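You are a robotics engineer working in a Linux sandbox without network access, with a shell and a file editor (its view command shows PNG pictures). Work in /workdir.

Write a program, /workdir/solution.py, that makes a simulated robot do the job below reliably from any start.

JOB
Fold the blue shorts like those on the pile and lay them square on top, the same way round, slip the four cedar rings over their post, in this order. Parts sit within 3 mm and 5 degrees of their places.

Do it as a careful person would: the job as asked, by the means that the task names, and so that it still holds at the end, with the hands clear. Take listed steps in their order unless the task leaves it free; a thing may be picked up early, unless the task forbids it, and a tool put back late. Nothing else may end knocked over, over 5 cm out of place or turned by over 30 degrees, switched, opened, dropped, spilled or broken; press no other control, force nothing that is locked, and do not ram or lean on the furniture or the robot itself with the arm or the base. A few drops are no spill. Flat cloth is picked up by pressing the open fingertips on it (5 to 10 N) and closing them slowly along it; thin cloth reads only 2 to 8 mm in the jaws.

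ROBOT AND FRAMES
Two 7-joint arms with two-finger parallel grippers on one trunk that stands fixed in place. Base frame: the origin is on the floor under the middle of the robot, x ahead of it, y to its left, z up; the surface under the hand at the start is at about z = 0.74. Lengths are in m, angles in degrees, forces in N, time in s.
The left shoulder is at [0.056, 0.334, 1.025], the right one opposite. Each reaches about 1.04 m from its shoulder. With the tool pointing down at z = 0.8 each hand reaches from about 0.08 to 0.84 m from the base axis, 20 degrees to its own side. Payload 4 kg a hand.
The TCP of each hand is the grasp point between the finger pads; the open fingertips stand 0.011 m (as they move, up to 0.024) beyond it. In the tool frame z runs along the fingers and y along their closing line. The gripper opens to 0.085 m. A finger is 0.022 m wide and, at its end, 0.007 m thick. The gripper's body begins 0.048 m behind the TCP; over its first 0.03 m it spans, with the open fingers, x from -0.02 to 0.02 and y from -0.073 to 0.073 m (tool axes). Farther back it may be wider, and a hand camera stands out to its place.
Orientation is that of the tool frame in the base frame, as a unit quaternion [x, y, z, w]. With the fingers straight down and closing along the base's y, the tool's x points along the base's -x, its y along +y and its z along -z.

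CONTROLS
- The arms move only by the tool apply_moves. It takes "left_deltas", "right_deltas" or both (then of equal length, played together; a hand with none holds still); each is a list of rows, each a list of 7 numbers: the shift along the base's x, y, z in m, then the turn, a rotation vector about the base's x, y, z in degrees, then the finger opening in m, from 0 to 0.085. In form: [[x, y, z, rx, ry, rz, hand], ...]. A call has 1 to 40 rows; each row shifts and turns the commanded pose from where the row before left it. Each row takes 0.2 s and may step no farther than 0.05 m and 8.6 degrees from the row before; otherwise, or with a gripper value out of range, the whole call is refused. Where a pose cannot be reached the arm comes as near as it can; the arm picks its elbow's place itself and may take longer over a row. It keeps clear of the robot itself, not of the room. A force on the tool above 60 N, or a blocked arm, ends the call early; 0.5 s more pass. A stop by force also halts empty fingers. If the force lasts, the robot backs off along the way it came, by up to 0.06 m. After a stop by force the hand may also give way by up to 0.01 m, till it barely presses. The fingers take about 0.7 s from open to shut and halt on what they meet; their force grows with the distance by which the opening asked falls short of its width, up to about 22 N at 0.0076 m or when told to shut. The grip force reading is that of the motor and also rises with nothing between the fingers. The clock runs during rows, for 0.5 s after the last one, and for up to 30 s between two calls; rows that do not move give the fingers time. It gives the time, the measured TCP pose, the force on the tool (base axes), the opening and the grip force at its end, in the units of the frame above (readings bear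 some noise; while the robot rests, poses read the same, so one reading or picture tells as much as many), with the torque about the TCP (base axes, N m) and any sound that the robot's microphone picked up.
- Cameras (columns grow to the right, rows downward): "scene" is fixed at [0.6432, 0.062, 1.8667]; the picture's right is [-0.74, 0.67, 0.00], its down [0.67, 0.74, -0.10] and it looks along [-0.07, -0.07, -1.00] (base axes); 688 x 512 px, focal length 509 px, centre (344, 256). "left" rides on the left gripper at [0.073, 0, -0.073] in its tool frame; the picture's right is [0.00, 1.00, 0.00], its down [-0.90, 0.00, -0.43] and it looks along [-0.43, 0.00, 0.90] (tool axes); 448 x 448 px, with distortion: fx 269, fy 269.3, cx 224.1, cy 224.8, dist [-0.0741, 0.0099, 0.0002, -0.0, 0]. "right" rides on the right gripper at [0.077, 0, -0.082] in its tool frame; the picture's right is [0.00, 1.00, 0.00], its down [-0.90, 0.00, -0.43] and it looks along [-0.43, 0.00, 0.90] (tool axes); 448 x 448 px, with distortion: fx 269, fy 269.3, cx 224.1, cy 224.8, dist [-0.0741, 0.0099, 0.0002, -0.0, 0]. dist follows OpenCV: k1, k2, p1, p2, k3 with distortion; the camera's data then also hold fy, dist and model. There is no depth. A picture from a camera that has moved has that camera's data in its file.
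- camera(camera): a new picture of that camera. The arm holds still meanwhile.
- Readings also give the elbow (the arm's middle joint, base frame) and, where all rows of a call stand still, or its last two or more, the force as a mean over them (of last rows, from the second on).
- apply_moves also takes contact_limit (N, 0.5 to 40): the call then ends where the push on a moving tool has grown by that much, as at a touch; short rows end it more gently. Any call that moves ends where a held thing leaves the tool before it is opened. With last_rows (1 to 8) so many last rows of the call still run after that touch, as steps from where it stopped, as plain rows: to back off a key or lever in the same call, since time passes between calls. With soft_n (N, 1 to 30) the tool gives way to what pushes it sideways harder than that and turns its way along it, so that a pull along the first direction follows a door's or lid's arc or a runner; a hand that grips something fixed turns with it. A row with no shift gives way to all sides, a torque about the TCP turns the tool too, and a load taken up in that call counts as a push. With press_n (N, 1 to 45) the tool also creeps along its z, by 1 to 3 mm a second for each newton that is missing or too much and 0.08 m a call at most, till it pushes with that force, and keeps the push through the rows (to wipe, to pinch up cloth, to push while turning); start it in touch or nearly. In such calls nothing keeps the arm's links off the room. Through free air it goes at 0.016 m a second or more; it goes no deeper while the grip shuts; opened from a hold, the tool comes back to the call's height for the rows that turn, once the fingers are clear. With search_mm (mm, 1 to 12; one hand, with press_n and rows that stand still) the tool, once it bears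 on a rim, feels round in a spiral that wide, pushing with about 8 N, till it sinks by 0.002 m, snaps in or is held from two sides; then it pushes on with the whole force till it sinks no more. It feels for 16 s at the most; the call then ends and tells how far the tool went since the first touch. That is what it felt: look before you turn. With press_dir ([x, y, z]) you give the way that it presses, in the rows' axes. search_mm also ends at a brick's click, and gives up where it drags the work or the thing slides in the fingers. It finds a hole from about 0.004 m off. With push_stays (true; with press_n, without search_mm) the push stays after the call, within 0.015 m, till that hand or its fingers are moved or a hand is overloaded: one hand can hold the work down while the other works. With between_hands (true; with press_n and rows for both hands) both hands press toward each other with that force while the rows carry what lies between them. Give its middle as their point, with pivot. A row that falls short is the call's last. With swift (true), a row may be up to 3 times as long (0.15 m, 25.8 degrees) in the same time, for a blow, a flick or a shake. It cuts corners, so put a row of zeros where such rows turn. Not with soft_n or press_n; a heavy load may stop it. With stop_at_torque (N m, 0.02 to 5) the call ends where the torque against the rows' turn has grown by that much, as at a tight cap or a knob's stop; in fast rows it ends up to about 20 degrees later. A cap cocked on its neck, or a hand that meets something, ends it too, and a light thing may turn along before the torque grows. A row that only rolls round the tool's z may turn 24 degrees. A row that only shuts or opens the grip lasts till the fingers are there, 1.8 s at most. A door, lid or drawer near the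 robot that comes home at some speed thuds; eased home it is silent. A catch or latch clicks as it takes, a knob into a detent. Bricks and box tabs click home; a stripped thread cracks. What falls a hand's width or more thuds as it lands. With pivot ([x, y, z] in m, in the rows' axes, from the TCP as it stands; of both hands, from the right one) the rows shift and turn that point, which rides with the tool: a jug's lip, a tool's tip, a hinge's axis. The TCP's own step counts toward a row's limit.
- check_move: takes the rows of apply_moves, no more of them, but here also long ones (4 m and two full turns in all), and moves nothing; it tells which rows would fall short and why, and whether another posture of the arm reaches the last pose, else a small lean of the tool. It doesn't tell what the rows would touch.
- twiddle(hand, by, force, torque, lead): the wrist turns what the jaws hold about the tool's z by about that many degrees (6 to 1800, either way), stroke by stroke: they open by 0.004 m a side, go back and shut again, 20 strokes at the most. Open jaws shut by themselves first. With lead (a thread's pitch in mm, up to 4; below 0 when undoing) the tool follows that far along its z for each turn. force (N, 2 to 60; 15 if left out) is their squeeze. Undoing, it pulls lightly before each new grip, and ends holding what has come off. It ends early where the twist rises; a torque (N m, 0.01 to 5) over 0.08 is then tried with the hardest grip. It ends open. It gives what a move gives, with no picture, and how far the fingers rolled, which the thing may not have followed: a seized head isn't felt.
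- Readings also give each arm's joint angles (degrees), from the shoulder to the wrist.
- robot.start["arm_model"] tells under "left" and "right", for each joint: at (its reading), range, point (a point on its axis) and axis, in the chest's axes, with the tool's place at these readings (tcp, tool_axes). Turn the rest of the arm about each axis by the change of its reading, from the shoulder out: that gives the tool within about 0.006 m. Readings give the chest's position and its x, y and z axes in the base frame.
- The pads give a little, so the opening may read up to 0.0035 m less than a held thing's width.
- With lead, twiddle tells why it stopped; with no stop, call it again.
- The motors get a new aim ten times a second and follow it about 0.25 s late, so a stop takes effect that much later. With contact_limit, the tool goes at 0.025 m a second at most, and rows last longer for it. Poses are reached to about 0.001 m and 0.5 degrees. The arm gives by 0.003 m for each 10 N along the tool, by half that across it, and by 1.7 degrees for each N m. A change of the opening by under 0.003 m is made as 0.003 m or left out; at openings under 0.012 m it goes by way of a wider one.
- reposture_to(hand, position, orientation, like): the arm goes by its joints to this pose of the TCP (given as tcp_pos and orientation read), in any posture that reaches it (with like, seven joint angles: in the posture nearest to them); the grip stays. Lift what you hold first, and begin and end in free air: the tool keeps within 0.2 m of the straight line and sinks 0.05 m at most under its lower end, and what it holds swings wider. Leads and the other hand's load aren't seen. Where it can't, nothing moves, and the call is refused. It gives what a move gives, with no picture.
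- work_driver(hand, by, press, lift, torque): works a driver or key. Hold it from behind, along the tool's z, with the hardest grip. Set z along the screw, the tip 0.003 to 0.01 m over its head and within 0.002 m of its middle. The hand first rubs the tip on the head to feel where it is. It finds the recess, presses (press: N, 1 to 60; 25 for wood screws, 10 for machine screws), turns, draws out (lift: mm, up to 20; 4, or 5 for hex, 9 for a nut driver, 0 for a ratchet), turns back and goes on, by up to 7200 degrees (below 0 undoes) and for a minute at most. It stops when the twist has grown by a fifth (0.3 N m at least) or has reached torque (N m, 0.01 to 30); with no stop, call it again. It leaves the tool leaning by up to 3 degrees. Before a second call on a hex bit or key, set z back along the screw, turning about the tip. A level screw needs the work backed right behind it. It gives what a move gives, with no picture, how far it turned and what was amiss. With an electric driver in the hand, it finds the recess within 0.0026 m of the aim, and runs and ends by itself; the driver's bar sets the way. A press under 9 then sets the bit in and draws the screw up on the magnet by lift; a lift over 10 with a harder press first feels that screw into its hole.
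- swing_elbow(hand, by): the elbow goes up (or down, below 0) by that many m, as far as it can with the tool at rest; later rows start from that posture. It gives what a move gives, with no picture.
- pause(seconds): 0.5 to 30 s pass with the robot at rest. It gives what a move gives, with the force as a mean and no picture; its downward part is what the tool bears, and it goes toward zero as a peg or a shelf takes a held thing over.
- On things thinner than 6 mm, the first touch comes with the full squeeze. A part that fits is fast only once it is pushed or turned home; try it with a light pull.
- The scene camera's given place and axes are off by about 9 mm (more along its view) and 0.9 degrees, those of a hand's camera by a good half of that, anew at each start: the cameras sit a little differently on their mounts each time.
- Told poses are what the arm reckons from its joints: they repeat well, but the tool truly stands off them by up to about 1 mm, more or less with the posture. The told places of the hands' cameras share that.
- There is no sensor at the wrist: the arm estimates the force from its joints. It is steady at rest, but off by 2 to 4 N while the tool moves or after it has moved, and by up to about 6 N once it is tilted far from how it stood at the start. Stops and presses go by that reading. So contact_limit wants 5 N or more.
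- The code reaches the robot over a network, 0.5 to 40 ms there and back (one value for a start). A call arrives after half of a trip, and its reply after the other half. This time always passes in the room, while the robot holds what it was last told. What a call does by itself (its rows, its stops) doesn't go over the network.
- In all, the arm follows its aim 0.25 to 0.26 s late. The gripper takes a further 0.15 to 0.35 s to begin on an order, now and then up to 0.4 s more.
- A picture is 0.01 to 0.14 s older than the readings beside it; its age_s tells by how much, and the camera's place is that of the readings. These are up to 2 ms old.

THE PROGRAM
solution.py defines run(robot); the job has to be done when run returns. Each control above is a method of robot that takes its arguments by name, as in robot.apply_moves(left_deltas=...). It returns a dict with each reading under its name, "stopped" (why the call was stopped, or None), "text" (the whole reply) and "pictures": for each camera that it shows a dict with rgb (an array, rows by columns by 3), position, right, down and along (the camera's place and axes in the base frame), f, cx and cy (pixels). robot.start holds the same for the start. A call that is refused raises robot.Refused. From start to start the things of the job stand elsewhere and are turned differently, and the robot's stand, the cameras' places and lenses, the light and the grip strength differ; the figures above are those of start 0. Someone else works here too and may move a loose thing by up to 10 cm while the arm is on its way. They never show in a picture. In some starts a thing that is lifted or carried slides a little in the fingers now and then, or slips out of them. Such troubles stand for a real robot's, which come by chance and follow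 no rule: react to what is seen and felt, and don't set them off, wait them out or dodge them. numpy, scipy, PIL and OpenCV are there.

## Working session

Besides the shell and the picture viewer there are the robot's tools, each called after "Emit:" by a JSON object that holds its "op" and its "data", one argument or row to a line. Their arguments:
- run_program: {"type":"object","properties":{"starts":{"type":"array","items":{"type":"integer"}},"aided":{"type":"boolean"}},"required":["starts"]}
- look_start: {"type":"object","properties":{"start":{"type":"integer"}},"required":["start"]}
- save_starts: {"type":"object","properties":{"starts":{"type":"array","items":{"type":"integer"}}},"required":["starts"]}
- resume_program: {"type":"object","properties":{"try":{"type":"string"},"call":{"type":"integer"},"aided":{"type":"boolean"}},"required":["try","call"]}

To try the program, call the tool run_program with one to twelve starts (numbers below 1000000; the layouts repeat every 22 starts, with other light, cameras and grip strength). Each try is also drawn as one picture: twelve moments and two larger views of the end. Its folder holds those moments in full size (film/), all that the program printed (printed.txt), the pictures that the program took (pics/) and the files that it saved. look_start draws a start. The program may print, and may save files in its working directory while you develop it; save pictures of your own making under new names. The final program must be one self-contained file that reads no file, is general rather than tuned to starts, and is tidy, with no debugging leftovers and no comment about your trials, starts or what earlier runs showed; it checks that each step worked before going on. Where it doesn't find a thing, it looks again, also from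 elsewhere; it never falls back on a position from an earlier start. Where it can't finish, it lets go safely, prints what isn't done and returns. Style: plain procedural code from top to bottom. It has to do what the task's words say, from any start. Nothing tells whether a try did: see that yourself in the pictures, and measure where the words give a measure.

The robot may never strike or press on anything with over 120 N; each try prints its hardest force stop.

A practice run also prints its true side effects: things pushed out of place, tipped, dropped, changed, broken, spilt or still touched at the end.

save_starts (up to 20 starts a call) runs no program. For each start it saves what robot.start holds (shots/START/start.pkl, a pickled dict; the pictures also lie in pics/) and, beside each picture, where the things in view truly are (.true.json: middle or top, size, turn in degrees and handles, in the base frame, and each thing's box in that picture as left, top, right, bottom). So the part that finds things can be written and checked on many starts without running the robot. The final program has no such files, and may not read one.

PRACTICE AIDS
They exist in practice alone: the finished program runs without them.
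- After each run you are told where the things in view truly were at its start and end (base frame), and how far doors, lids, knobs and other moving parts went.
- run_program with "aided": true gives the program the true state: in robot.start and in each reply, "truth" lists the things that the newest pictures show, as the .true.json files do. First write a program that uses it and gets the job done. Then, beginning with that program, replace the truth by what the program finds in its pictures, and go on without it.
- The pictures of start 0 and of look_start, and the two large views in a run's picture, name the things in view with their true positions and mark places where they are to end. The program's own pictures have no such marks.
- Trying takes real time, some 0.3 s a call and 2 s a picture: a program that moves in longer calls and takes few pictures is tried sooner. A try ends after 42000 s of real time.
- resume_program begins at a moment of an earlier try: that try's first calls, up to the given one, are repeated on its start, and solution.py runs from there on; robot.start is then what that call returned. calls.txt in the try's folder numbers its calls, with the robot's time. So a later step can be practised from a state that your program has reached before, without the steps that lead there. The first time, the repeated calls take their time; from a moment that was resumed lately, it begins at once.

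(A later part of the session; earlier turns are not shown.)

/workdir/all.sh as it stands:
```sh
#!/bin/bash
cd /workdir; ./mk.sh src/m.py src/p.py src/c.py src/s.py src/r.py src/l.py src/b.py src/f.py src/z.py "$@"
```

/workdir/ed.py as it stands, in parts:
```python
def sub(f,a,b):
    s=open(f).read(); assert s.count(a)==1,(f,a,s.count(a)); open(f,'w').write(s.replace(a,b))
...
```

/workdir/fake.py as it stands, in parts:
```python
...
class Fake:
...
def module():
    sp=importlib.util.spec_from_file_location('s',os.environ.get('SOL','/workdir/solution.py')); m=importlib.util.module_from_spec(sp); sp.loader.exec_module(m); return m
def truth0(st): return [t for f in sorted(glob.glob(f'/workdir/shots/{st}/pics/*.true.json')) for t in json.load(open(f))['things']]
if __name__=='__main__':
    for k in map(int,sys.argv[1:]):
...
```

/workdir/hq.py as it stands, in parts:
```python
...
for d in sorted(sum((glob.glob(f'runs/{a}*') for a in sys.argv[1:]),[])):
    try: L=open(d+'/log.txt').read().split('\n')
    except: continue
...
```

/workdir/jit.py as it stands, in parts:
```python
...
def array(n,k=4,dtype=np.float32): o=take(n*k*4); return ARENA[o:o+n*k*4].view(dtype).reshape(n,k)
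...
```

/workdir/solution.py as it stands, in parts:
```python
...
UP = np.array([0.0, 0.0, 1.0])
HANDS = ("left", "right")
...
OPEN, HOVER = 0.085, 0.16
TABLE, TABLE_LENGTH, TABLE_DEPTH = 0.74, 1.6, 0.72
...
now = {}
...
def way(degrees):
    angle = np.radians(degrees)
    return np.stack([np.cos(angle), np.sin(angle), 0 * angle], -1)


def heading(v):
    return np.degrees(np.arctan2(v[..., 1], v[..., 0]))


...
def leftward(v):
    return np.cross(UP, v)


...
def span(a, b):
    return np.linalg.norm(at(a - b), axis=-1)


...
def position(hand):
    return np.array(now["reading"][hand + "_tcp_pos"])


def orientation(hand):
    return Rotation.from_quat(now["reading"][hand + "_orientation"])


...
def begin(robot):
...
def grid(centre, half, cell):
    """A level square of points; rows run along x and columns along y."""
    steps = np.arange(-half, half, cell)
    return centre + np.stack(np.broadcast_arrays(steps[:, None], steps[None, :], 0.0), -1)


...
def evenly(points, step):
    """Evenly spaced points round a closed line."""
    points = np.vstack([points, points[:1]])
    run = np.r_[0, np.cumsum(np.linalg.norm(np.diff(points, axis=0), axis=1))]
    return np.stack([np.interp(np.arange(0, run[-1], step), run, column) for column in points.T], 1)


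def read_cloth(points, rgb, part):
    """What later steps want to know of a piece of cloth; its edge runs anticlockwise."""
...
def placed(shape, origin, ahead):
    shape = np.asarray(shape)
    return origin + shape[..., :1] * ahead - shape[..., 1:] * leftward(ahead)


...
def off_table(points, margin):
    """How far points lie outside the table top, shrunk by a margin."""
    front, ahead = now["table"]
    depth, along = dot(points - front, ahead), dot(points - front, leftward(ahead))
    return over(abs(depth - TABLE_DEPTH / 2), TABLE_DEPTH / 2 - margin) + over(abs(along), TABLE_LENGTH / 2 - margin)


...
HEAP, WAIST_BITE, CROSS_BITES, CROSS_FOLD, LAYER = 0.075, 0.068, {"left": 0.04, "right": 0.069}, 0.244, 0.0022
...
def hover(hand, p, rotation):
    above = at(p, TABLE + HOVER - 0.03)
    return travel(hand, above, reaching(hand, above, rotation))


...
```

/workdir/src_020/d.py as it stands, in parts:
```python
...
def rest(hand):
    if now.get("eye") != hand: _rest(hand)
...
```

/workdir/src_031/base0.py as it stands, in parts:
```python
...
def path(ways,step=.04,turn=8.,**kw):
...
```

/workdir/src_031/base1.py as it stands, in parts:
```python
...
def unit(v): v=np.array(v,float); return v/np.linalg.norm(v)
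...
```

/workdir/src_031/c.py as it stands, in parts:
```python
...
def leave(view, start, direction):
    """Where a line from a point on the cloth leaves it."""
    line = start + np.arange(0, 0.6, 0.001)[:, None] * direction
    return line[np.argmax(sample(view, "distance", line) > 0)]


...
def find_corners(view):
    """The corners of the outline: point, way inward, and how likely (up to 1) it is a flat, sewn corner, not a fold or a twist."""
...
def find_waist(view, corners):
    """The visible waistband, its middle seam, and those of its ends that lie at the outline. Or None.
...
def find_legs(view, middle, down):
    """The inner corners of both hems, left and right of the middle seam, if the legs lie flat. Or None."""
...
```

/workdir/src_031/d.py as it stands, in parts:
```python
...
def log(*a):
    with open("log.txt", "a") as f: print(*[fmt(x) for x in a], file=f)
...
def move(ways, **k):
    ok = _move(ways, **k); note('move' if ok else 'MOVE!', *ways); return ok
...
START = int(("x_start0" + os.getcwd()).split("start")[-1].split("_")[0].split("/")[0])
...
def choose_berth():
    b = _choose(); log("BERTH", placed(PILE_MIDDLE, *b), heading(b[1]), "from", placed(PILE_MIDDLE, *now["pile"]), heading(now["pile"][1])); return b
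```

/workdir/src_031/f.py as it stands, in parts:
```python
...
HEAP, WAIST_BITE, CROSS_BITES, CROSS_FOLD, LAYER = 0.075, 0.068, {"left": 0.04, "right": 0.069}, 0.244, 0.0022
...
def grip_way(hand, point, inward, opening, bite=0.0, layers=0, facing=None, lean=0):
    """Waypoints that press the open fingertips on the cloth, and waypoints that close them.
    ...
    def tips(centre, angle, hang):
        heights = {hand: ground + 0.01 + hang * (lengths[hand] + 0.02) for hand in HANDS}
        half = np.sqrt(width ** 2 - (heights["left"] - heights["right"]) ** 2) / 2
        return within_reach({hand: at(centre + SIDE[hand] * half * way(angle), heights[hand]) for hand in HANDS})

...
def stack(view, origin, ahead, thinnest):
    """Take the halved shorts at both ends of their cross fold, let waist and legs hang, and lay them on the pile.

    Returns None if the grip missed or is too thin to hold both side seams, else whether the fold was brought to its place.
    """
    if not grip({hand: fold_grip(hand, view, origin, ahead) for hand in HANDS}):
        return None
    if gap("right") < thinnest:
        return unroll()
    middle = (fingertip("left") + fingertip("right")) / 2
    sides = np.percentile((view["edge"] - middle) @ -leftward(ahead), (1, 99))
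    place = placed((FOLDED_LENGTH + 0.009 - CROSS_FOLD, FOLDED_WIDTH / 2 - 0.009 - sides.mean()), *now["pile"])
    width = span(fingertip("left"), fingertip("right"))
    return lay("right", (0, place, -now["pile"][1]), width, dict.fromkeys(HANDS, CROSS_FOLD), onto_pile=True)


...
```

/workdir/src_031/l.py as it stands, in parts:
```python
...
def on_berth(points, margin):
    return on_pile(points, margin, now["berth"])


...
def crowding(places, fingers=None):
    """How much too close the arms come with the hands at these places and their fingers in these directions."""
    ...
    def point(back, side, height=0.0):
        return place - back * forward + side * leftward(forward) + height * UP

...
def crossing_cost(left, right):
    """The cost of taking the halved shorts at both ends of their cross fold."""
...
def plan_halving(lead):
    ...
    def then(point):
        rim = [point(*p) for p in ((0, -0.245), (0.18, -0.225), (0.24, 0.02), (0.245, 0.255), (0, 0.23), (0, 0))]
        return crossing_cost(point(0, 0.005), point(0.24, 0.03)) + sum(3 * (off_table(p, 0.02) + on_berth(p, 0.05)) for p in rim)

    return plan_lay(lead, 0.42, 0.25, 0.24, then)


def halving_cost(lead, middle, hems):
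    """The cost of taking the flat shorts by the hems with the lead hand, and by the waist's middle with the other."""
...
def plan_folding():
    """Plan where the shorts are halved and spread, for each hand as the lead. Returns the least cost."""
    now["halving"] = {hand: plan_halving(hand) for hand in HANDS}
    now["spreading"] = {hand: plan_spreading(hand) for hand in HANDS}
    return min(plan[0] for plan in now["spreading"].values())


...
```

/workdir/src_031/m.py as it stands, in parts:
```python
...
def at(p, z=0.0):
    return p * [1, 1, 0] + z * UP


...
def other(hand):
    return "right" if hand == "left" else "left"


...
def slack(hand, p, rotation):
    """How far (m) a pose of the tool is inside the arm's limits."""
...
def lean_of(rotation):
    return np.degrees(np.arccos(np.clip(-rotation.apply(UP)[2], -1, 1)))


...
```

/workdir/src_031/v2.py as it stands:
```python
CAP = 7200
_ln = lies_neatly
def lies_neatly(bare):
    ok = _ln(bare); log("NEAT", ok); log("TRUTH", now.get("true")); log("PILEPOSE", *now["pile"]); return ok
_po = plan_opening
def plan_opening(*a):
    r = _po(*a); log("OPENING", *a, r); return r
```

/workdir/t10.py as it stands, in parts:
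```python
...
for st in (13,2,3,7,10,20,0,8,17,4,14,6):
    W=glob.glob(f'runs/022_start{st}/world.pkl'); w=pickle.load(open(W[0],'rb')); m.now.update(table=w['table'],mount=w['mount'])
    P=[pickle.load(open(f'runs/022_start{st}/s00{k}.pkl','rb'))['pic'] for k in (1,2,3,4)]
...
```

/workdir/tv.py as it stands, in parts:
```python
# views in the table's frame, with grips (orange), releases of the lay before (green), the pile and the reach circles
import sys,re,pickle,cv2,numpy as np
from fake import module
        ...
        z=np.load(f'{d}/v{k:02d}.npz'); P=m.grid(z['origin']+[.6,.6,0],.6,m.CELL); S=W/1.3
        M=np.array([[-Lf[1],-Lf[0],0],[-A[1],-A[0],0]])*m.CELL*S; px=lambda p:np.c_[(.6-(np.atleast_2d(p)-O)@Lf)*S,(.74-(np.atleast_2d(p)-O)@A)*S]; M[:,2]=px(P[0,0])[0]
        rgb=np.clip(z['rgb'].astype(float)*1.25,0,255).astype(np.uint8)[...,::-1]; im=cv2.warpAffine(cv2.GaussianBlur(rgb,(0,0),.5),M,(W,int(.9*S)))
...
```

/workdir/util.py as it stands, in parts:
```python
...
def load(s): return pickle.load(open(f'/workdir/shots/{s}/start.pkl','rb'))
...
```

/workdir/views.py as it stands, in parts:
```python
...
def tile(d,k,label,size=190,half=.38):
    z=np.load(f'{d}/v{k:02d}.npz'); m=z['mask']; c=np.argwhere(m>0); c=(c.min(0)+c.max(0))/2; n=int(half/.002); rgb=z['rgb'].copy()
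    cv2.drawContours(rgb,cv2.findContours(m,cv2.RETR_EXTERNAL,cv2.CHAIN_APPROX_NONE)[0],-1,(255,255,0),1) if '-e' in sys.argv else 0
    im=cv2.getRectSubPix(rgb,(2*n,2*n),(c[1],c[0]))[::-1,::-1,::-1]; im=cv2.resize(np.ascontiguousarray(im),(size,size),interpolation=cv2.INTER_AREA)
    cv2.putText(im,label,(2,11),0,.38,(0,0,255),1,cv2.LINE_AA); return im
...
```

```bash
cd /workdir; sed -n '1,/^def make_room/p' src/r.py; sed -n '/^def return_post/,$p' src/r.py; cat dry.py
```

```text
# ---------------------------------------------------------------- moving rings and post

def stretch(hand, a, b):
    """How hard it is for a hand to carry a thing between two places without tipping it; over 0.1 it may not manage."""
    a, b = span(a, shoulder(hand)), span(b, shoulder(hand))
    far = np.maximum(a, b)
    return 0.2 * over(far, 0.6) + 3 * (over(far, 0.92) + over(abs(a - b), 0.27) + over(0.35, np.minimum(a, b)))


def free_spot(thing, unwanted):
    """The hand and the spot that suit best for putting a thing aside; unwanted prices the spots."""
    spots = on_table(np.arange(0.07, 0.56, 0.02)[:, None], np.arange(-0.72, 0.73, 0.02)).reshape(-1, 3)
    free = (on_pile(spots, 0.07) == 0) & (span(spots, now["home"]) > 0.12)
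    for neighbour in now["things"]:
        if neighbour is not thing:
            free &= span(spots, neighbour["place"]) > (0.085 if neighbour["kind"] == thing["kind"] else 0.12)
    cost = 10 * ~free + unwanted(spots) + 0.1 * span(spots, thing["place"]) + off_table(spots, 0.12)
    cost += 0.7 * np.minimum(*(stretch(hand, spots, now["home"]) for hand in HANDS))
    costs = np.array([cost + stretch(hand, spots, thing["place"]) + 5 * (span(spots, shoulder(hand)) > 0.92) for hand in HANDS])
    hand, k = np.unravel_index(costs.argmin(), costs.shape)
    return HANDS[hand], at(spots[k], RESTING)


def peek(place, rotation):
    """Where the tool, so turned, shows its camera a place just beyond the fingers."""
    sight, camera = rotation.apply([[-0.1, 0, 1], [0.075, 0, -0.078]])
    return place - camera + sight * (TABLE + HOVER + camera[2] - place[2]) / sight[2]


def spot(picture, thing):
    """Where a picture shows a thing now, or None."""
    others = [t["place"] for t in every(thing["kind"]) if t is not thing]
    found = [p for p in wooden_things(picture, thing["place"], 0.25)[thing["kind"]] if all(span(p, o) > 0.025 for o in others)]
    return min(found, key=lambda p: span(p, thing["place"]), default=None)


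def pick_up(hand, thing, goal):
    """Grip a ring or the post's pin, leaning enough to reach the goal as well."""
    ring = thing["kind"] == "ring"
    rest(other(hand))
    for twist in (0, 0, 0, 45, -45, 80):
        place = thing["place"]
        lean = max(lean_of(level(hand, at(p, TABLE + z), way(outward(hand, p) + 90))) for p in (place, goal) for z in (0.02, 0.12))
        rotation = level(hand, at(place, TABLE + 0.02), way(outward(hand, place) + 90 + ring * twist), lean)
        looking = reaching(hand, peek(place, rotation), rotation)
        travel(hand, peek(place, looking), looking)
        found = spot(photo(hand), thing)
        close = found is not None and span(found, place) < 0.025
        found = spot(glance(hand, place, 0.45), thing) if found is None else found
        if found is None:
            return False
        thing["place"] = found
        if not close:
            continue
        width = 2 * RING_RADIUS if ring else 0.011
        grip = found - rotation.apply(UP) * (tip_length(width) - 0.010)
        grip[2] = found[2] - RING_THICKNESS / 2 + (0.002 if ring else 0.052) - tip_offset(rotation, width)[2]
        go(hand, grip + 0.07 * UP, rotation, 0.065)
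        down = (not ring or go(hand, grip + 0.02 * UP)) and go(hand, grip, contact_limit=10)
        if down or ring and on_pile(found, -0.01) and go(hand, position(hand) + 0.005 * UP):
            go(hand, opening=max(width - 0.012, 0))
            if abs(gap(hand) - width) < 0.006:
                return True
            go(hand, opening=0.065)
        rise(hand)
    return False


def clearance(points, thing):
    """How high a thing has to be carried at these points to pass over everything else."""
    wider = (POST_RADIUS - RING_RADIUS) * (thing["kind"] == "post")
    cloth = np.vstack([now["shorts"][::8], placed(evenly(PILE, 0.02), *now["pile"])])
    apart = span(points[:, None], cloth).min(1) * (on_pile(points, 0) == 0)
    apart = np.minimum(apart, over(span(points, now["shorts"].mean(0)), 0.08)) if len(now["shorts"]) else apart
    heights = [np.interp(apart - wider, (0.045, 0.08), (now["height"] + 0.045, 0.02))]
    slopes = {"ring": ((0.06, 0.08), (0.035, 0)), "post": ((0.055, 0.07, 0.11, 0.14), (0.1, 0.05, 0.05, 0))}
    heights += [np.interp(span(points, t["place"]) - wider, *slopes[t["kind"]]) for t in now["things"] if t is not thing]
    return np.max(heights, 0)


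def route(hand, thing, start, end):
    """Points from start to end that keep to the open table, where a thing is carried low and a fall does it no harm."""
    spots = np.vstack([start, end, on_table(np.arange(-0.1, TABLE_DEPTH, 0.02)[:, None], np.arange(-0.8, 0.81, 0.02)).reshape(-1, 3)])
    far, tree = span(spots, shoulder(hand)), KDTree(spots[:, :2])
    toll = 1 + 150 * over(clearance(spots, thing), 0.02) + 200 * (off_table(spots, 0.09) + over(far, 0.9) + over(0.36, far))
    steps = tree.sparse_distance_matrix(tree, 0.046, output_type="coo_matrix")
    steps.data *= toll[steps.row] + toll[steps.col]
    onward, path = dijkstra(steps, indices=1, return_predecessors=True)[1], [0]
    while onward[path[-1]] >= 0:
        path.append(onward[path[-1]])
    return spots[path]


def bring(hand, thing, hold, goal, rotation):
    """Carry a thing to a pose of the TCP; hold leads from the thing to the TCP. False if it does not arrive in the fingers."""
    first, path = orientation(hand), route(hand, thing, position(hand), goal)
    swings = wrap(outward(hand, path) - outward(hand, path[0]))
    swings += np.linspace(0, wrap(yaw_of(rotation) - yaw_of(first) - swings[-1]), len(path))
    path[:, 2] = RESTING + hold[2] + maximum_filter1d(clearance(path, thing), 3)
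    points = [(p, reaching(hand, p, turn(UP, swing) * first)) for p, swing in zip(path, swings)]
    return move({hand: points + [(goal, rotation)]}) and gap(hand) > now["opening"][hand] + 0.005


def put_down(hand, thing, hold, goal):
    """Set a thing on the table, and let go of it."""
    roll = turn(UP, wrap(outward(hand, goal) - yaw_of(orientation(hand))))
    end = goal + roll.apply(hold)
    done = bring(hand, thing, hold, end + 0.012 * UP, roll * orientation(hand))
    if done:
        go(hand, end - 0.001 * UP, contact_limit=7)
        thing["place"] = goal
    go(hand, opening=0.065)
    rise(hand)
    return done


def shift(hand, thing, goal):
    """Move a thing across the table. If it is missed or lost, find everything again."""
    if pick_up(hand, thing, goal):
        if thing["kind"] == "post" and not now["parked"]:
            now.update(home=thing["place"], parked=True)
        if put_down(hand, thing, position(hand) - thing["place"], goal):
            return True
    find_things([])
    return False


def in_the_way(points):
    """How much points lie where the pile will be moved along, or the shorts will be opened, spread, folded and carried."""
    deep = 20 * sum(on_pile(points, 0.09, part_way(now["pile"], now["berth"], part)) for part in (0, 0.5, 1))
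    deep += 10 * over(0.3, span(points, now["shorts"].mean(0)))
    for plans, length, breadth, weight in (("spreading", 0.56, 0.38, 10), ("halving", 0.37, 0.33, 10), ("openings", 0.52, 0.36, 1.5)):
        for cost, place, forward in now[plans].values():
            if cost < min(plan[0] for plan in now[plans].values()) + 0.6:
                deep += weight * depth_in(points, place, forward, (-length, 0.14), (-breadth, breadth))
    return deep


def make_room():
def return_post():
    """Put the post back where it stood, once no ring lies there."""
    find_things([])
    for attempt in range(8):
        if not every("post"):
            return False
        post = every("post")[0]
        hand = min(HANDS, key=lambda hand: stretch(hand, post["place"], now["home"]))
        if not now["parked"] or span(post["place"], now["home"]) < 0.015:
            return True
        if covered(now["home"]):
            return False
        ring = next((ring for ring in every("ring") if span(ring["place"], now["home"]) < 0.075), None)
        if ring:
            hand, goal = free_spot(ring, lambda spots: 0)
            shift(hand, ring, goal)
        elif shift(hand, post, now["home"]):
            found = spot(glance(hand, now["home"], 0.3), post)
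            if found is None:
                find_things([])
            else:
                post["place"] = found
    return False


def thread(hand, ring, post):
    """Slip one ring over the post. One that has slid in the fingers or will not go on is put back on the table."""
    if not pick_up(hand, ring, post["place"]):
        return False
    roll = turn(UP, wrap(outward(hand, post["place"]) - yaw_of(orientation(hand))))
    rotation, hold = roll * orientation(hand), roll.apply(position(hand) - ring["place"])
    held = bring(hand, ring, hold, peek(post["place"], rotation), rotation)
    for nudge in 0.002 * np.array([0, 1, 1, 1, 1])[:, None] * way(outward(hand, post["place"]) + np.array([0, 180, 0, 90, 270])):
        if not held:
            break
        picture = photo(hand)
        found, expected = spot(picture, post), post["place"]
        centre = round_edge(picture, position(hand) - hold, RING_RADIUS, fingers=False)
        if found is None or centre is not None and span(centre, position(hand) - hold) > 0.006:
            break
        post["place"] = found
        if span(found, expected) < 0.02:
            offset = (hold if centre is None else position(hand) - centre) + nudge
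            seat = TABLE + max((now["threaded"] + 1.7) * RING_THICKNESS, 0.04)
            if go(hand, at(found, TABLE + POST_HEIGHT + 0.016) + offset, rotation):
                go(hand, at(found, seat) + offset, contact_limit=7)
            if gap(hand) > 0.035 and (position(hand) - hold)[2] < TABLE + POST_HEIGHT - 0.011:
                return leave_on_post(hand, ring, post)
        held = move({hand: [(at(position(hand), TABLE + HOVER),), (peek(found, rotation), rotation)]}) and gap(hand) > 0.035
    if gap(hand) > 0.035:
        put_down(hand, ring, hold, ring["place"])
    rise(hand)
    return False


def leave_on_post(hand, ring, post):
    """Let go of a ring, and see that the post still stands in its place with no new ring beside it."""
    rotation = orientation(hand)
    go(hand, opening=0.065)
    rise(hand)
    now["things"] = [thing for thing in now["things"] if thing is not ring]
    travel(hand, peek(post["place"], rotation), rotation)
    picture = photo(hand)
    after = spot(picture, post)
    done = after is not None and span(after, post["place"]) < 0.015 and spot(picture, dict(post, kind="ring")) is None
    now["threaded"] += done
    return done


def thread_rings():
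    """Slip all rings over the post; one that no hand can take there directly is first put on a better spot."""
    failures = 0
    for attempt in range(20):
        if not every("ring"):
            now["things"] = list_things(scan())
            now["threaded"] = min(now["threaded"], 4 - len(every("ring")))
        if not every("ring") or not every("post") or failures > 7:
            break
        post = every("post")[0]
        now["home"] = post["place"]
        ring = sorted(every("ring"), key=lambda ring: span(ring["place"], post["place"]))[failures % len(every("ring"))]
        hand = min(HANDS, key=lambda hand: stretch(hand, ring["place"], post["place"]))
        if stretch(hand, ring["place"], post["place"]) > 0.1 or ring["place"][2] > RESTING + 0.01:
            hand, goal = free_spot(ring, lambda spots: 10 * (np.minimum(*(stretch(h, spots, post["place"]) for h in HANDS)) > 0.07))
            failures += not shift(hand, ring, goal)
        elif not thread(hand, ring, post):
            failures += 1
            now["threaded"] = 4 - len(every("ring")) if find_things([]) else now["threaded"]
    return now["threaded"] == 4
# whole program incl. survey, in the local model
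import sys; sys.path.insert(0,'/workdir')
from lab import *
from fake import truth0
def job(st):
    d=f'/tmp/x_start{st}'; os.system(f'rm -rf {d}'); os.makedirs(d); os.chdir(d)
    m=module(); w=Sim(st,m,**KINDS[2]); x=pickle.load(open('/workdir/cache/heap3_3.pkl','rb')); put(w,x,m.at(np.array([t for t in truth0(st) if t['name']=='blue shorts'][0]['centre'])),w.A); m.MOST_STEPS=8
    fs=m.find_shorts; n=[0]
    def find(*a):
        n[0]+=1; o,q=w.pile; l=np.cross(UP,q); w.c.box(1,o+q*.13-l*.093+.74*UP,q,(.13,.093,.031),.004); w.c.box(2,o+q*.095-l*.145+.74*UP,q,(.095,.145,.03),.004)
        if n[0]==3: c,p,f=min(m.now['spreading'].values(),key=lambda c:c[0]); w.c.flat(p,-f); w.c.settle()
        return fs(*a)
    m.find_shorts=find; sl=m.slide
    def slide(*a): w.wipe=True; sl(*a); w.wipe=False; w.att[a[0]].clear()
    m.slide=slide; m.run(w); print(st,w.warn)
pmap(job,[int(a) for a in sys.argv[1:]])
```

```bash
cd /workdir; export OMP_NUM_THREADS=1; cp solution.py /tmp/old.py; python - <<'E'
from ed import sub
sub('src/l.py','''        rim = [point(*p) for p in ((0, -0.245), (0.18, -0.225), (0.24, 0.02), (0.245, 0.255), (0, 0.23), (0, 0))]
        return crossing_cost(point(0, 0.005), point(0.24, 0.03)) + sum(3 * (off_table(p, 0.02) + on_berth(p, 0.05)) for p in rim)
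''','''        rim = [point(*p) for p in ((0, -0.245), (0.18, -0.225), (0.24, 0.02), (0.245, 0.255), (0, 0.23), (0, 0))]
        hems = [point(back, 0.25) for back in (0.05, 0.1, 0.15, 0.2)]
        cost = crossing_cost(point(0, 0.005), point(0.24, 0.03)) + 3 * np.max([on_berth(p, 0.04) for p in hems], 0)
        return cost + sum(3 * (off_table(p, 0.02) + on_berth(p, 0.05)) for p in rim)
''')
sub('src/f.py','FOLDED_LENGTH + 0.009 - CROSS_FOLD','FOLDED_LENGTH + 0.017 - CROSS_FOLD')
E
./all.sh src/d.py src/v2.py; cat > pq.py <<'E'
import sys,os,glob,pickle,re,numpy as np
from fake import module,Fake
from multiprocessing import Pool
def job(d):
    st=int(d.split('start')[-1]); L=open(d+'/log.txt').read(); out=f'{st} L{st%22:2}'
    for sol in ('/tmp/old.py','/workdir/solution.py'):
        os.environ['SOL']=sol; m=module(); m.log=lambda *a:0; m.begin(Fake(st%22)); m.now.update(pickle.load(open(d+'/world.pkl','rb'))); m.now['things']=[]
        V=[x for x in L.split('\n') if x.startswith('VIEW')]; ms=[]
        for k in (1,2):
            z=np.load(f'{d}/v{k:02d}.npz'); ms.append(m.read_cloth(m.grid(z['origin']+[.6,.6,0],.6,m.CELL),z['rgb'].astype(np.float32),z['mask']>0))
        m.now['shorts']=max(ms,key=lambda v:m.span(v['middle'],m.placed(m.PILE_MIDDLE,*m.now['pile'])))['edge']
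        m.now['berth']=b=m.choose_berth(); c=m.plan_folding(); lead=min(m.HANDS,key=lambda h:m.now['halving'][h][0])
        out+=f' | berth {np.round(m.placed(m.PILE_MIDDLE,*b)[:2],2)} {m.heading(b[1]):4.0f} sp {c:.2f}'
        for h in m.HANDS:
            c,p,f=m.now['halving'][h]; hem=p-np.linspace(0,.25,20)[:,None]*f+.24*m.leftward(f); gapp=m.span(hem[:,None],m.placed(m.evenly(m.PILE,.005),*b)).min()
            out+=f' {h[0]} {c:.2f} {np.round(p[:2],2)} {m.heading(f):4.0f} g{gapp*1000:3.0f}'
    return out
if __name__=='__main__':
    D={}
    for a in sys.argv[1:]:
        for d in sorted(glob.glob(f'runs/{a}_*')):
            if os.path.exists(d+'/world.pkl'): D.setdefault(int(d.split('start')[-1])%22,d)
    with Pool(2) as p: print(*p.map(job,[D[k] for k in sorted(D)],1),sep='\n')
E
time python pq.py 031 030 029 026
```

```text
Still running in the background as job /tmp/bash_jobs.1000/31ce41f2401e (pid 5424).
```

```bash
J=/tmp/bash_jobs.1000/31ce41f2401e; cat $J/rc $J/stdout $J/stderr; ps aux | grep pq.py | head; cd /workdir; diff -r src src_031
```

```text
0
6052 L 2 | berth [0.84 0.23]  -37 sp 1.12 l 0.61 [0.62 0.57]   23 g474 r 0.59 [0.58 0.58]  128 g134 | berth [0.84 0.23]  -37 sp 1.12 l 0.61 [0.62 0.57]   23 g474 r 0.59 [0.58 0.58]  128 g134
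6053 L 3 | berth [ 0.44 -0.64]   13 sp 0.65 l 0.17 [ 0.77 -0.32]   53 g115 r 0.45 [ 0.6  -0.18]  142 g 25 | berth [ 0.44 -0.64]   13 sp 0.69 l 0.17 [ 0.77 -0.32]   53 g115 r 0.50 [ 0.6  -0.18]  142 g 25
5000 L 6 | berth [ 0.82 -0.34]   37 sp 0.19 l 0.08 [0.79 0.22]   38 g556 r 0.02 [0.62 0.12]  135 g 62 | berth [ 0.82 -0.34]   37 sp 0.19 l 0.08 [0.79 0.22]   38 g556 r 0.02 [0.62 0.12]  135 g 62
6057 L 7 | berth [0.83 0.14]  -15 sp 0.62 l 0.31 [0.6  0.56]   23 g521 r 0.11 [0.53 0.54]  142 g129 | berth [0.83 0.14]  -15 sp 0.62 l 0.31 [0.6  0.56]   23 g521 r 0.11 [0.53 0.54]  142 g129
5024 L 8 | berth [ 0.73 -0.45]   31 sp 0.12 l 0.05 [0.79 0.1 ]   53 g426 r 0.01 [0.61 0.08]  135 g 69 | berth [ 0.73 -0.45]   31 sp 0.12 l 0.05 [0.79 0.1 ]   53 g426 r 0.01 [0.61 0.08]  135 g 69
6059 L 9 | berth [ 0.64 -0.36]  -10 sp 0.26 l 0.10 [0.84 0.13]   38 g363 r 0.04 [0.64 0.19]  142 g 65 | berth [ 0.64 -0.36]  -10 sp 0.26 l 0.10 [0.84 0.13]   38 g363 r 0.04 [0.64 0.19]  142 g 65
6060 L10 | berth [ 0.43 -0.61]   11 sp 0.51 l 0.12 [ 0.8  -0.27]   53 g129 r 0.31 [ 0.6  -0.16]  135 g  3 | berth [ 0.43 -0.64]   11 sp 0.52 l 0.12 [ 0.78 -0.29]   53 g146 r 0.34 [ 0.61 -0.15]  135 g 40
6061 L11 | berth [ 0.61 -0.37]  -11 sp 0.13 l 0.04 [0.79 0.1 ]   53 g261 r 0.02 [0.65 0.18]  120 g 59 | berth [ 0.61 -0.37]  -11 sp 0.13 l 0.04 [0.79 0.1 ]   53 g261 r 0.02 [0.65 0.18]  120 g 59
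5028 L12 | berth [ 0.69 -0.49]   32 sp 0.08 l 0.04 [0.77 0.05]   68 g322 r 0.01 [0.61 0.07]  135 g 76 | berth [ 0.69 -0.49]   32 sp 0.08 l 0.04 [0.77 0.05]   68 g322 r 0.01 [0.61 0.07]  135 g 76
6063 L13 | berth [0.85 0.19]  -34 sp 0.74 l 0.41 [0.63 0.55]   23 g485 r 0.35 [0.59 0.56]  128 g138 | berth [0.85 0.19]  -34 sp 0.74 l 0.41 [0.63 0.55]   23 g485 r 0.35 [0.59 0.56]  128 g138
6064 L14 | berth [0.84 0.15]  -17 sp 0.55 l 0.29 [0.56 0.59]   30 g570 r 0.11 [0.52 0.55]  142 g145 | berth [0.84 0.15]  -17 sp 0.55 l 0.29 [0.56 0.59]   30 g570 r 0.11 [0.52 0.55]  142 g145
5031 L15 | berth [ 0.65 -0.45]   16 sp 0.08 l 0.04 [0.79 0.1 ]   53 g395 r 0.01 [0.61 0.1 ]  135 g 66 | berth [ 0.65 -0.45]   16 sp 0.08 l 0.04 [0.79 0.1 ]   53 g395 r 0.01 [0.61 0.1 ]  135 g 66
5032 L16 | berth [ 0.7  -0.42]   20 sp 0.13 l 0.06 [0.77 0.02]   68 g227 r 0.02 [0.61 0.12]  135 g 69 | berth [ 0.7  -0.42]   20 sp 0.13 l 0.06 [0.77 0.02]   68 g227 r 0.02 [0.61 0.12]  135 g 69
5033 L17 | berth [ 0.63 -0.46]   12 sp 0.08 l 0.04 [0.79 0.1 ]   53 g388 r 0.01 [0.61 0.1 ]  135 g 65 | berth [ 0.63 -0.46]   12 sp 0.08 l 0.04 [0.79 0.1 ]   53 g388 r 0.01 [0.61 0.1 ]  135 g 65
5034 L18 | berth [ 0.63 -0.52]   26 sp 0.06 l 0.04 [0.79 0.1 ]   53 g446 r 0.01 [0.61 0.08]  135 g 89 | berth [ 0.63 -0.52]   26 sp 0.06 l 0.04 [0.79 0.1 ]   53 g446 r 0.01 [0.61 0.08]  135 g 89
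6069 L19 | berth [ 0.6  -0.48]   10 sp 0.07 l 0.04 [0.79 0.1 ]   53 g400 r 0.01 [0.61 0.08]  135 g 62 | berth [ 0.6  -0.48]   10 sp 0.07 l 0.04 [0.79 0.1 ]   53 g400 r 0.01 [0.61 0.08]  135 g 62
6070 L20 | berth [ 0.43 -0.61]    7 sp 0.57 l 0.13 [ 0.79 -0.29]   53 g120 r 0.36 [ 0.59 -0.18]  142 g  1 | berth [ 0.43 -0.61]    7 sp 0.65 l 0.13 [ 0.79 -0.29]   53 g120 r 0.44 [ 0.61 -0.15]  142 g 36

real	10m27.490s
user	19m49.766s
sys	0m8.251s
agent     5460  0.0  0.0   4320  2644 ?        S    18:39   0:00 grep pq.py
diff -r src/f.py src_031/f.py
368c368
<     place = placed((FOLDED_LENGTH + 0.017 - CROSS_FOLD, FOLDED_WIDTH / 2 - 0.009 - sides.mean()), *now["pile"])
---
>     place = placed((FOLDED_LENGTH + 0.009 - CROSS_FOLD, FOLDED_WIDTH / 2 - 0.009 - sides.mean()), *now["pile"])
diff -r src/l.py src_031/l.py
106,108c106
<         hems = [point(back, 0.25) for back in (0.05, 0.1, 0.15, 0.2)]
<         cost = crossing_cost(point(0, 0.005), point(0.24, 0.03)) + 3 * np.max([on_berth(p, 0.04) for p in hems], 0)
<         return cost + sum(3 * (off_table(p, 0.02) + on_berth(p, 0.05)) for p in rim)
---
>         return crossing_cost(point(0, 0.005), point(0.24, 0.03)) + sum(3 * (off_table(p, 0.02) + on_berth(p, 0.05)) for p in rim)
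```

```bash
cd /workdir; export OMP_NUM_THREADS=1; grep -l Traceback runs/02[6-9]*/log.txt runs/03*/log.txt | while read f; do grep -A40 Traceback $f | grep -E "^[A-Za-z.]*(Error|Refused)" ; done | sort | uniq -c; for s in 6063 6064; do grep -c ^VIEW runs/031_start$s/log.txt; grep -E "^(VIEW|> (open_out|spread|halve|stack|take_up|fetch)|< (find_legs|grip|tauten|spread))" runs/031_start$s/log.txt | cut -c1-60 | tr '\n' '|' | sed 's/VIEW/\nVIEW/g' | sed "s/{'own[^|]*//" ; echo; done
```

```text
     30 TimeoutError
19

VIEW 1 pic 18 0.071 |
VIEW 2 pic 19 0.048 |
VIEW 3 pic 25 0.071 |
VIEW 4 pic 26 0.071 |
VIEW 5 pic 27 0.071 |
VIEW 6 pic 28 0.072 |
VIEW 7 pic 29 0.071 |
VIEW 8 pic 31 0.052 |> open_out real=438 [1.183, [0.682, 0.598, 0.752], [0.466, 0|< grip True|< tauten 0.38|
VIEW 9 pic 33 0.122 |> spread real=1019 right [1.137, [0.337, 0.56, 0.74], [-1.0,|< grip True|< tauten 0.326|< spread True|
VIEW 10 pic 35 0.153 |< find_legs None|> open_out real=1421 [0.271, [0.487, 0.793, 0.745], [0.751, |< grip True|< tauten 0.37|
VIEW 11 pic 37 0.199 |> open_out real=1645 [0.312, [0.73, 0.614, 0.745], [0.374, 0|> fetch real=1646 [0.73, 0.614, 0.745] [0.374, 0.415, 0.745]|< grip True|
VIEW 12 pic 40 0.174 |< find_legs None|> spread real=1706 right [1.113, [0.337, 0.56, 0.74], [-1.0,|< grip True|< tauten 0.195|< spread True|
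VIEW 13 pic 43 0.163 |< find_legs None|> open_out real=1942 [0.574, [0.746, 0.423, 0.745], [0.336, |> fetch real=1944 [0.746, 0.423, 0.745] [0.336, 0.472, 0.745|< grip True|
VIEW 14 pic 45 0.158 |< find_legs [[0.755, 0.76, 0.745], [0.755, 0.76, 0.745]]|> open_out real=2052 [0.191, [0.734, 0.76, 0.745], [0.913, 0|> fetch real=2053 [0.734, 0.76, 0.745] [0.913, 0.577, 0.745]|< grip True|
VIEW 15 pic 47 0.157 |< find_legs None|> open_out real=2154 [0.428, [0.919, 0.453, 0.745], [0.508, |< grip True|< tauten 0.446|
VIEW 16 pic 50 0.183 |< find_legs None|> open_out real=2379 [0.436, [0.455, 0.766, 0.745], [0.4, 0.|< grip True|< tauten 0.375|
VIEW 17 pic 53 0.163 |< find_legs None|> spread real=2649 right [1.153, [0.337, 0.56, 0.74], [-1.0,|< grip True|< tauten 0.314|< spread True|
VIEW 18 pic 56 0.176 |< find_legs [[0.767, 0.597, 0.745], [0.756, 0.493, 0.745]]|> open_out real=2806 [0.372, [0.331, 0.728, 0.745], [0.752, |< grip True|< tauten 0.358|
VIEW 19 pic 59 0.176 |
22

VIEW 1 pic 17 0.07 |
VIEW 2 pic 18 0.046 |
VIEW 3 pic 41 0.07 |
VIEW 4 pic 42 0.07 |
VIEW 5 pic 43 0.071 |
VIEW 6 pic 44 0.07 |
VIEW 7 pic 45 0.07 |
VIEW 8 pic 46 0.072 |
VIEW 9 pic 47 0.071 |
VIEW 10 pic 48 0.071 |
VIEW 11 pic 49 0.072 |
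VIEW 12 pic 51 0.051 |> open_out real=620 [1.174, [0.724, 0.534, 0.752], [0.479, 0|< grip True|< tauten 0.38|
VIEW 13 pic 53 0.143 |> open_out real=1182 [0.402, [0.615, 0.284, 0.745], [0.457, |< grip True|< tauten 0.392|
VIEW 14 pic 56 0.176 |< find_legs None|> spread real=1492 right [0.766, [0.379, 0.489, 0.74], [-1.0|< grip True|< tauten 0.33|< spread True|
VIEW 15 pic 59 0.203 |< find_legs [[0.831, 0.493, 0.745], [0.823, 0.408, 0.745]]|> open_out real=1666 [0.51, [0.396, 0.641, 0.745], [0.813, 0|< grip False|
VIEW 16 pic 62 0.2 |< find_legs [[0.829, 0.491, 0.745], [0.815, 0.404, 0.745]]|> spread real=1732 right [0.727, [0.379, 0.489, 0.74], [-1.0|< grip True|< tauten 0.25|< spread True|
VIEW 17 pic 65 0.182 |< find_legs None|> open_out real=2034 [0.468, [0.382, 0.609, 0.745], [0.794, |< grip True|< tauten 0.437|
VIEW 18 pic 67 0.12 |> open_out real=2277 [0.375, [0.76, 0.715, 0.745], [0.434, 0|< grip True|< tauten 0.467|
VIEW 19 pic 69 0.139 |> open_out real=2508 [0.227, [0.792, 0.584, 0.745], [0.393, |< grip True|< tauten 0.489|
VIEW 20 pic 71 0.119 |> open_out real=2671 [0.302, [0.705, 0.569, 0.745], [0.311, |< grip True|< tauten 0.434|
VIEW 21 pic 73 0.14 |> spread real=2868 right [0.762, [0.379, 0.489, 0.74], [-1.0|< grip True|< tauten 0.288|< spread True|
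VIEW 22 pic 76 0.196 |
```

```bash
cd /workdir; export OMP_NUM_THREADS=1; sed -i 's/(.6-(np.atleast_2d(p)-O)@Lf)/(float(os.environ.get("LF",.6))-(np.atleast_2d(p)-O)@Lf)/; s/^import sys,re/import os,sys,re/' tv.py; cat > hg.py <<'E'
import sys,os,glob,pickle,re,numpy as np
from fake import module,Fake
m=module(); m.log=lambda *a:0
for a in sys.argv[2:]:
    st,k=a.split(':'); d=f'runs/{sys.argv[1]}_start{st}'; L=open(d+'/log.txt').read(); m.begin(Fake(int(st)%22)); m.now.update(pickle.load(open(d+'/world.pkl','rb'))); m.now['things']=[]
    z=np.load(f'{d}/v{int(k):02d}.npz'); v=m.read_cloth(m.grid(z['origin']+[.6,.6,0],.6,m.CELL),z['rgb'].astype(np.float32),z['mask']>0)
    w=m.find_waist(v,m.find_corners(v)); seam,down=w['seam']; legs=m.find_legs(v,seam-m.BAND*down,down); middle=m.leave(v,seam,-down)
    down=m.unit(m.at((legs[0]+legs[1])/2-middle)); tips=[c-.025*down+s*.02*m.leftward(down) for c,s in zip(legs,(1,-1))]; across=m.unit(m.at(tips[1]-tips[0])); hems=(tips[0]+tips[1])/2
    print(a,'middle',middle.round(3),'hems',hems.round(3),'down',round(m.heading(down)),'table',m.now['table'][0].round(2),round(m.heading(m.now['table'][1])))
    for lead in m.HANDS:
        for lean in (0,40,54):
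            ways={lead:m.grip_way(lead,hems,across,m.OPEN),m.other(lead):m.grip_way(m.other(lead),middle,down,m.OPEN,m.WAIST_BITE,2,lean=lean)}
            P={h:ways[h][0][0][:2] for h in ways}
            print('  ',lead,lean,[(h,round(m.slack(h,*P[h]),3),round(m.lean_of(P[h][1]))) for h in m.HANDS],round(float(m.crowding({h:P[h][0] for h in P},{h:P[h][1].apply(m.UP) for h in P})),3),round(float(m.halving_cost(lead,middle,hems)),2))
E
python hg.py 031 6063:18 6064:15 6064:16; LF=.85 python tv.py 031 500 3 6063:10:11 6063:18:18 6064:15:17
```

```text
6063:18 middle [0.313 0.571 0.745] hems [0.737 0.547 0.745] down -3 table [0.4  0.4  0.74] 45
   left 0 [('left', np.float64(0.008), 0), ('right', np.float64(0.005), 48)] 0.092 0.33
   left 40 [('left', np.float64(0.008), 0), ('right', np.float64(0.005), 48)] 0.092 0.33
   left 54 [('left', np.float64(0.008), 0), ('right', np.float64(0.025), 54)] 0.061 0.33
   right 0 [('left', np.float64(0.093), 3), ('right', np.float64(-0.267), 64)] 0.057 2.76
   right 40 [('left', np.float64(-0.011), 40), ('right', np.float64(-0.267), 64)] 0.098 2.76
   right 54 [('left', np.float64(-0.01), 54), ('right', np.float64(-0.267), 64)] 0.161 2.76
6064:15 middle [0.375 0.467 0.745] hems [0.802 0.451 0.745] down -2 table [0.43 0.28 0.74] 45
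   left 0 [('left', np.float64(0.003), 8), ('right', np.float64(-0.0), 30)] 0.071 0.29
   left 40 [('left', np.float64(0.003), 8), ('right', np.float64(0.043), 40)] 0.039 0.29
   left 54 [('left', np.float64(0.003), 8), ('right', np.float64(0.09), 54)] 0.012 0.29
   right 0 [('left', np.float64(0.093), 3), ('right', np.float64(-0.207), 64)] 0.054 2.28
   right 40 [('left', np.float64(0.061), 40), ('right', np.float64(-0.207), 64)] 0.12 2.28
   right 54 [('left', np.float64(0.079), 54), ('right', np.float64(-0.207), 64)] 0.146 2.28
6064:16 middle [0.377 0.469 0.745] hems [0.797 0.448 0.745] down -3 table [0.43 0.28 0.74] 45
   left 0 [('left', np.float64(-0.002), 6), ('right', np.float64(-0.002), 30)] 0.083 0.31
   left 40 [('left', np.float64(-0.002), 6), ('right', np.float64(0.041), 40)] 0.05 0.31
   left 54 [('left', np.float64(-0.002), 6), ('right', np.float64(0.089), 54)] 0.017 0.31
   right 0 [('left', np.float64(0.095), 3), ('right', np.float64(-0.215), 64)] 0.058 2.29
   right 40 [('left', np.float64(0.059), 40), ('right', np.float64(-0.215), 64)] 0.122 2.29
   right 54 [('left', np.float64(0.076), 54), ('right', np.float64(-0.215), 64)] 0.143 2.29
```

View /workdir/v/a.png

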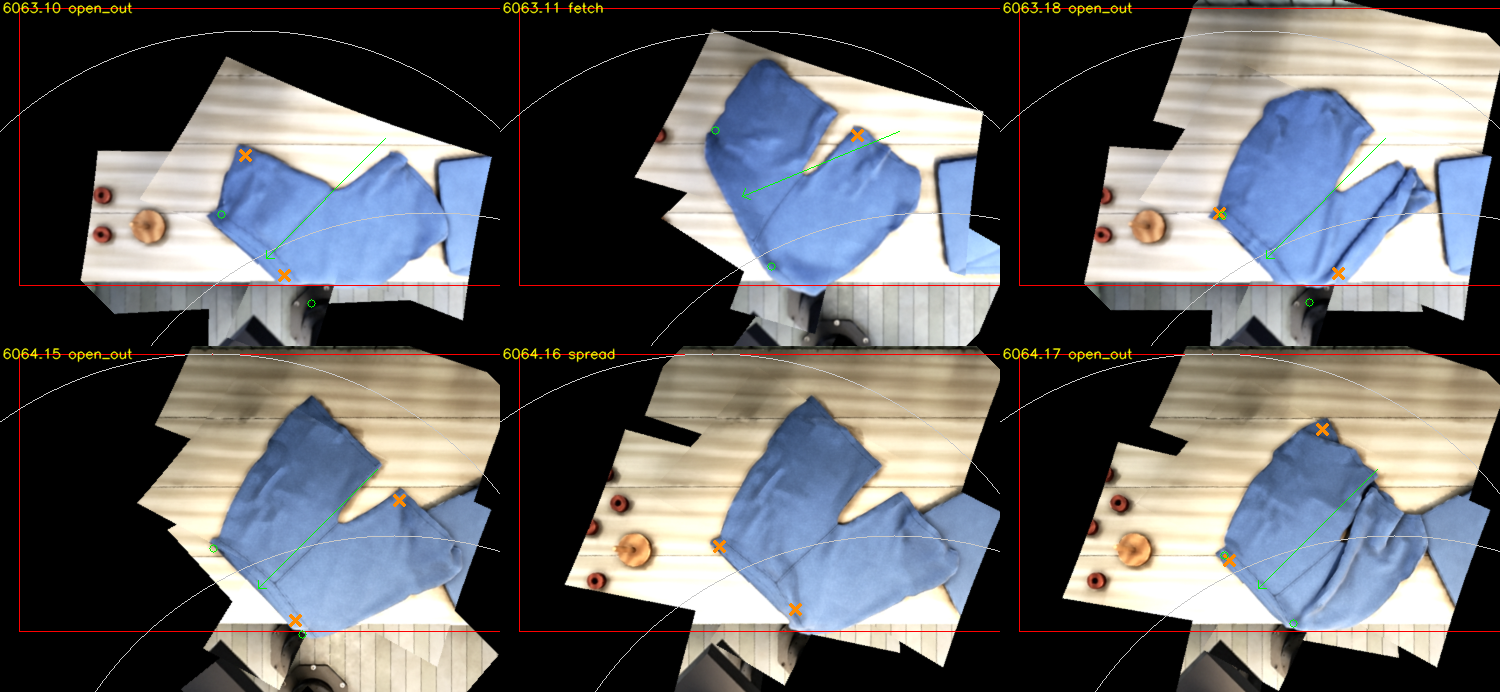

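```bash
cd /workdir; export OMP_NUM_THREADS=1; head -c 1500 runs/031_start6064/calls.txt; echo; grep -h -o -E "\['[^]]*(clear of|itself|other arm|fell short|short of)[^]]*\]" runs/02[6-9]*/log.txt runs/03*/log.txt | sed -E 's/[0-9.]+/N/g' | sort | uniq -c | sort -rn | head -12 | cut -c1-330
cat > src/v5.py <<'E'
def run(robot):
    begin(robot); now.update(table=(at(way(45)*.1,TABLE),way(45)),looked='left',pile=(np.array([5,5,TABLE]),way(0)))
    cases=[((.375,.467),-2),((.313,.571),-3),((.40,.52),-12),((.36,.42),8),((.42,.60),-20),((.45,.55),0)]
    for xy,h in cases[START%2::2]:
        middle=np.array([*xy,.745]); down=way(h); hems=middle+.425*down
        for lean in (0,40,54,62):
            ways={'left':grip_way('left',hems,-leftward(down),OPEN),'right':grip_way('right',middle,down,OPEN,WAIST_BITE,2,lean=lean)}
            P={k:ways[k][0][0][:2] for k in ways}; c=crowding({k:P[k][0] for k in P},{k:P[k][1].apply(UP) for k in P})
            order=HANDS if START%4<2 else HANDS[::-1]
            for k in order: rest(k)
            ok=[hover(k,*P[k]) for k in order]
            move({k:ways[k][0] for k in ways}); txt=[l[:150] for l in now['reading']['text'].split('\n') if l and not l.startswith(('stops so far','left_','right_','chest','time_s')) and 'allow a turn' not in l]
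            err=[round(1000*np.linalg.norm(position(k)-ways[k][0][-1][0])) for k in HANDS]; rot=[round(np.degrees((orientation(k)*ways[k][0][-1][1].inv()).magnitude())) for k in HANDS]
            move({k:ways[k][1] for k in ways}); e2=[round(1000*np.linalg.norm(position(k)-ways[k][1][-1][0])) for k in HANDS]
            move({k:[(position(k)+.14*UP,)] for k in ways}); z=[round(position(k)[2],3) for k in HANDS]
            log('CASE',xy,h,'lean',round(lean_of(P['right'][1])),'crowd',round(float(c),3),[bool(o) for o in ok],err,rot,e2,z,txt)
E
./all.sh src/d.py src/v5.py; python -c "import ast;ast.parse(open('solution.py').read())"
```

```text
1 7.9 s reposture_to
2 17.9 s reposture_to
3 17.9 s camera
4 21.2 s reposture_to
5 21.2 s camera
6 24.4 s reposture_to
7 24.4 s camera
8 26.2 s reposture_to
9 26.2 s camera
10 31.7 s reposture_to
11 36.6 s apply_moves
12 36.6 s camera
13 38.9 s reposture_to
14 38.9 s camera
15 44.9 s reposture_to
16 44.9 s camera
17 48.9 s reposture_to
18 48.9 s camera
19 54.1 s reposture_to
20 54.1 s camera
21 57.2 s reposture_to
22 57.2 s camera
23 61.4 s reposture_to
24 65.9 s reposture_to
25 65.9 s camera
26 67.7 s reposture_to
27 67.7 s camera
28 73.2 s reposture_to
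29 73.2 s camera
30 77.5 s reposture_to
31 77.6 s camera
32 83.1 s reposture_to
33 83.1 s camera
34 86.4 s reposture_to
35 86.4 s camera
36 91.4 s reposture_to
37 91.4 s camera
38 94.2 s reposture_to
39 94.2 s camera
40 126.3 s reposture_to
41 126.3 s camera
42 127.8 s apply_moves
43 131.1 s apply_moves
44 132.6 s apply_moves
45 135.2 s apply_moves
46 136.3 s apply_moves
47 138.3 s apply_moves
48 139.2 s apply_moves
49 141.5 s reposture_to
50 141.5 s camera
51 142.4 s apply_moves
52 143.3 s apply_moves
53 144.6 s apply_moves
54 145.9 s apply_moves
55 147.2 s apply_moves
56 148.5 s apply_moves
57 149.6 s reposture_to
58 149.6 s camera
59 151.0 s reposture_to
60 151.0 s camera
61 152.4 s apply_moves
62 153.3 s apply_moves
63 154.6 s apply_moves
64 155.9 s apply_moves
65 159.2 s apply_moves
66 160.3 s apply_moves
67 161.4 s apply_moves
68 162.6 s apply_moves
69 167.1 s reposture_to
70 167.1 s camera
71 168.2 s apply_moves
72 169
      9 ['stopped in row N (left hand): the arm was blocked (arm near the other arm); the commanded pose is now the measured one']
      9 ['right hand out of reach, approached as far as the arm can: row N (row N: the arm would meet the other arm; short by N m and N degrees)']
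      9 ['left hand out of reach, approached as far as the arm can: row N (row N: the arm would meet the other arm; short by N m and N degrees)']
      4 ['left hand out of reach, approached as far as the arm can: row N (row N: the arm would meet the other arm; short by N m and N degrees)', 'right hand out of reach, approached as far as the arm can: row N (row N: the arm would meet the other arm; short by N m and N degrees)']
      1 ['stopped in row N (left hand): the arm was blocked (upper arm on the other arm); the commanded pose is now the measured one']
```

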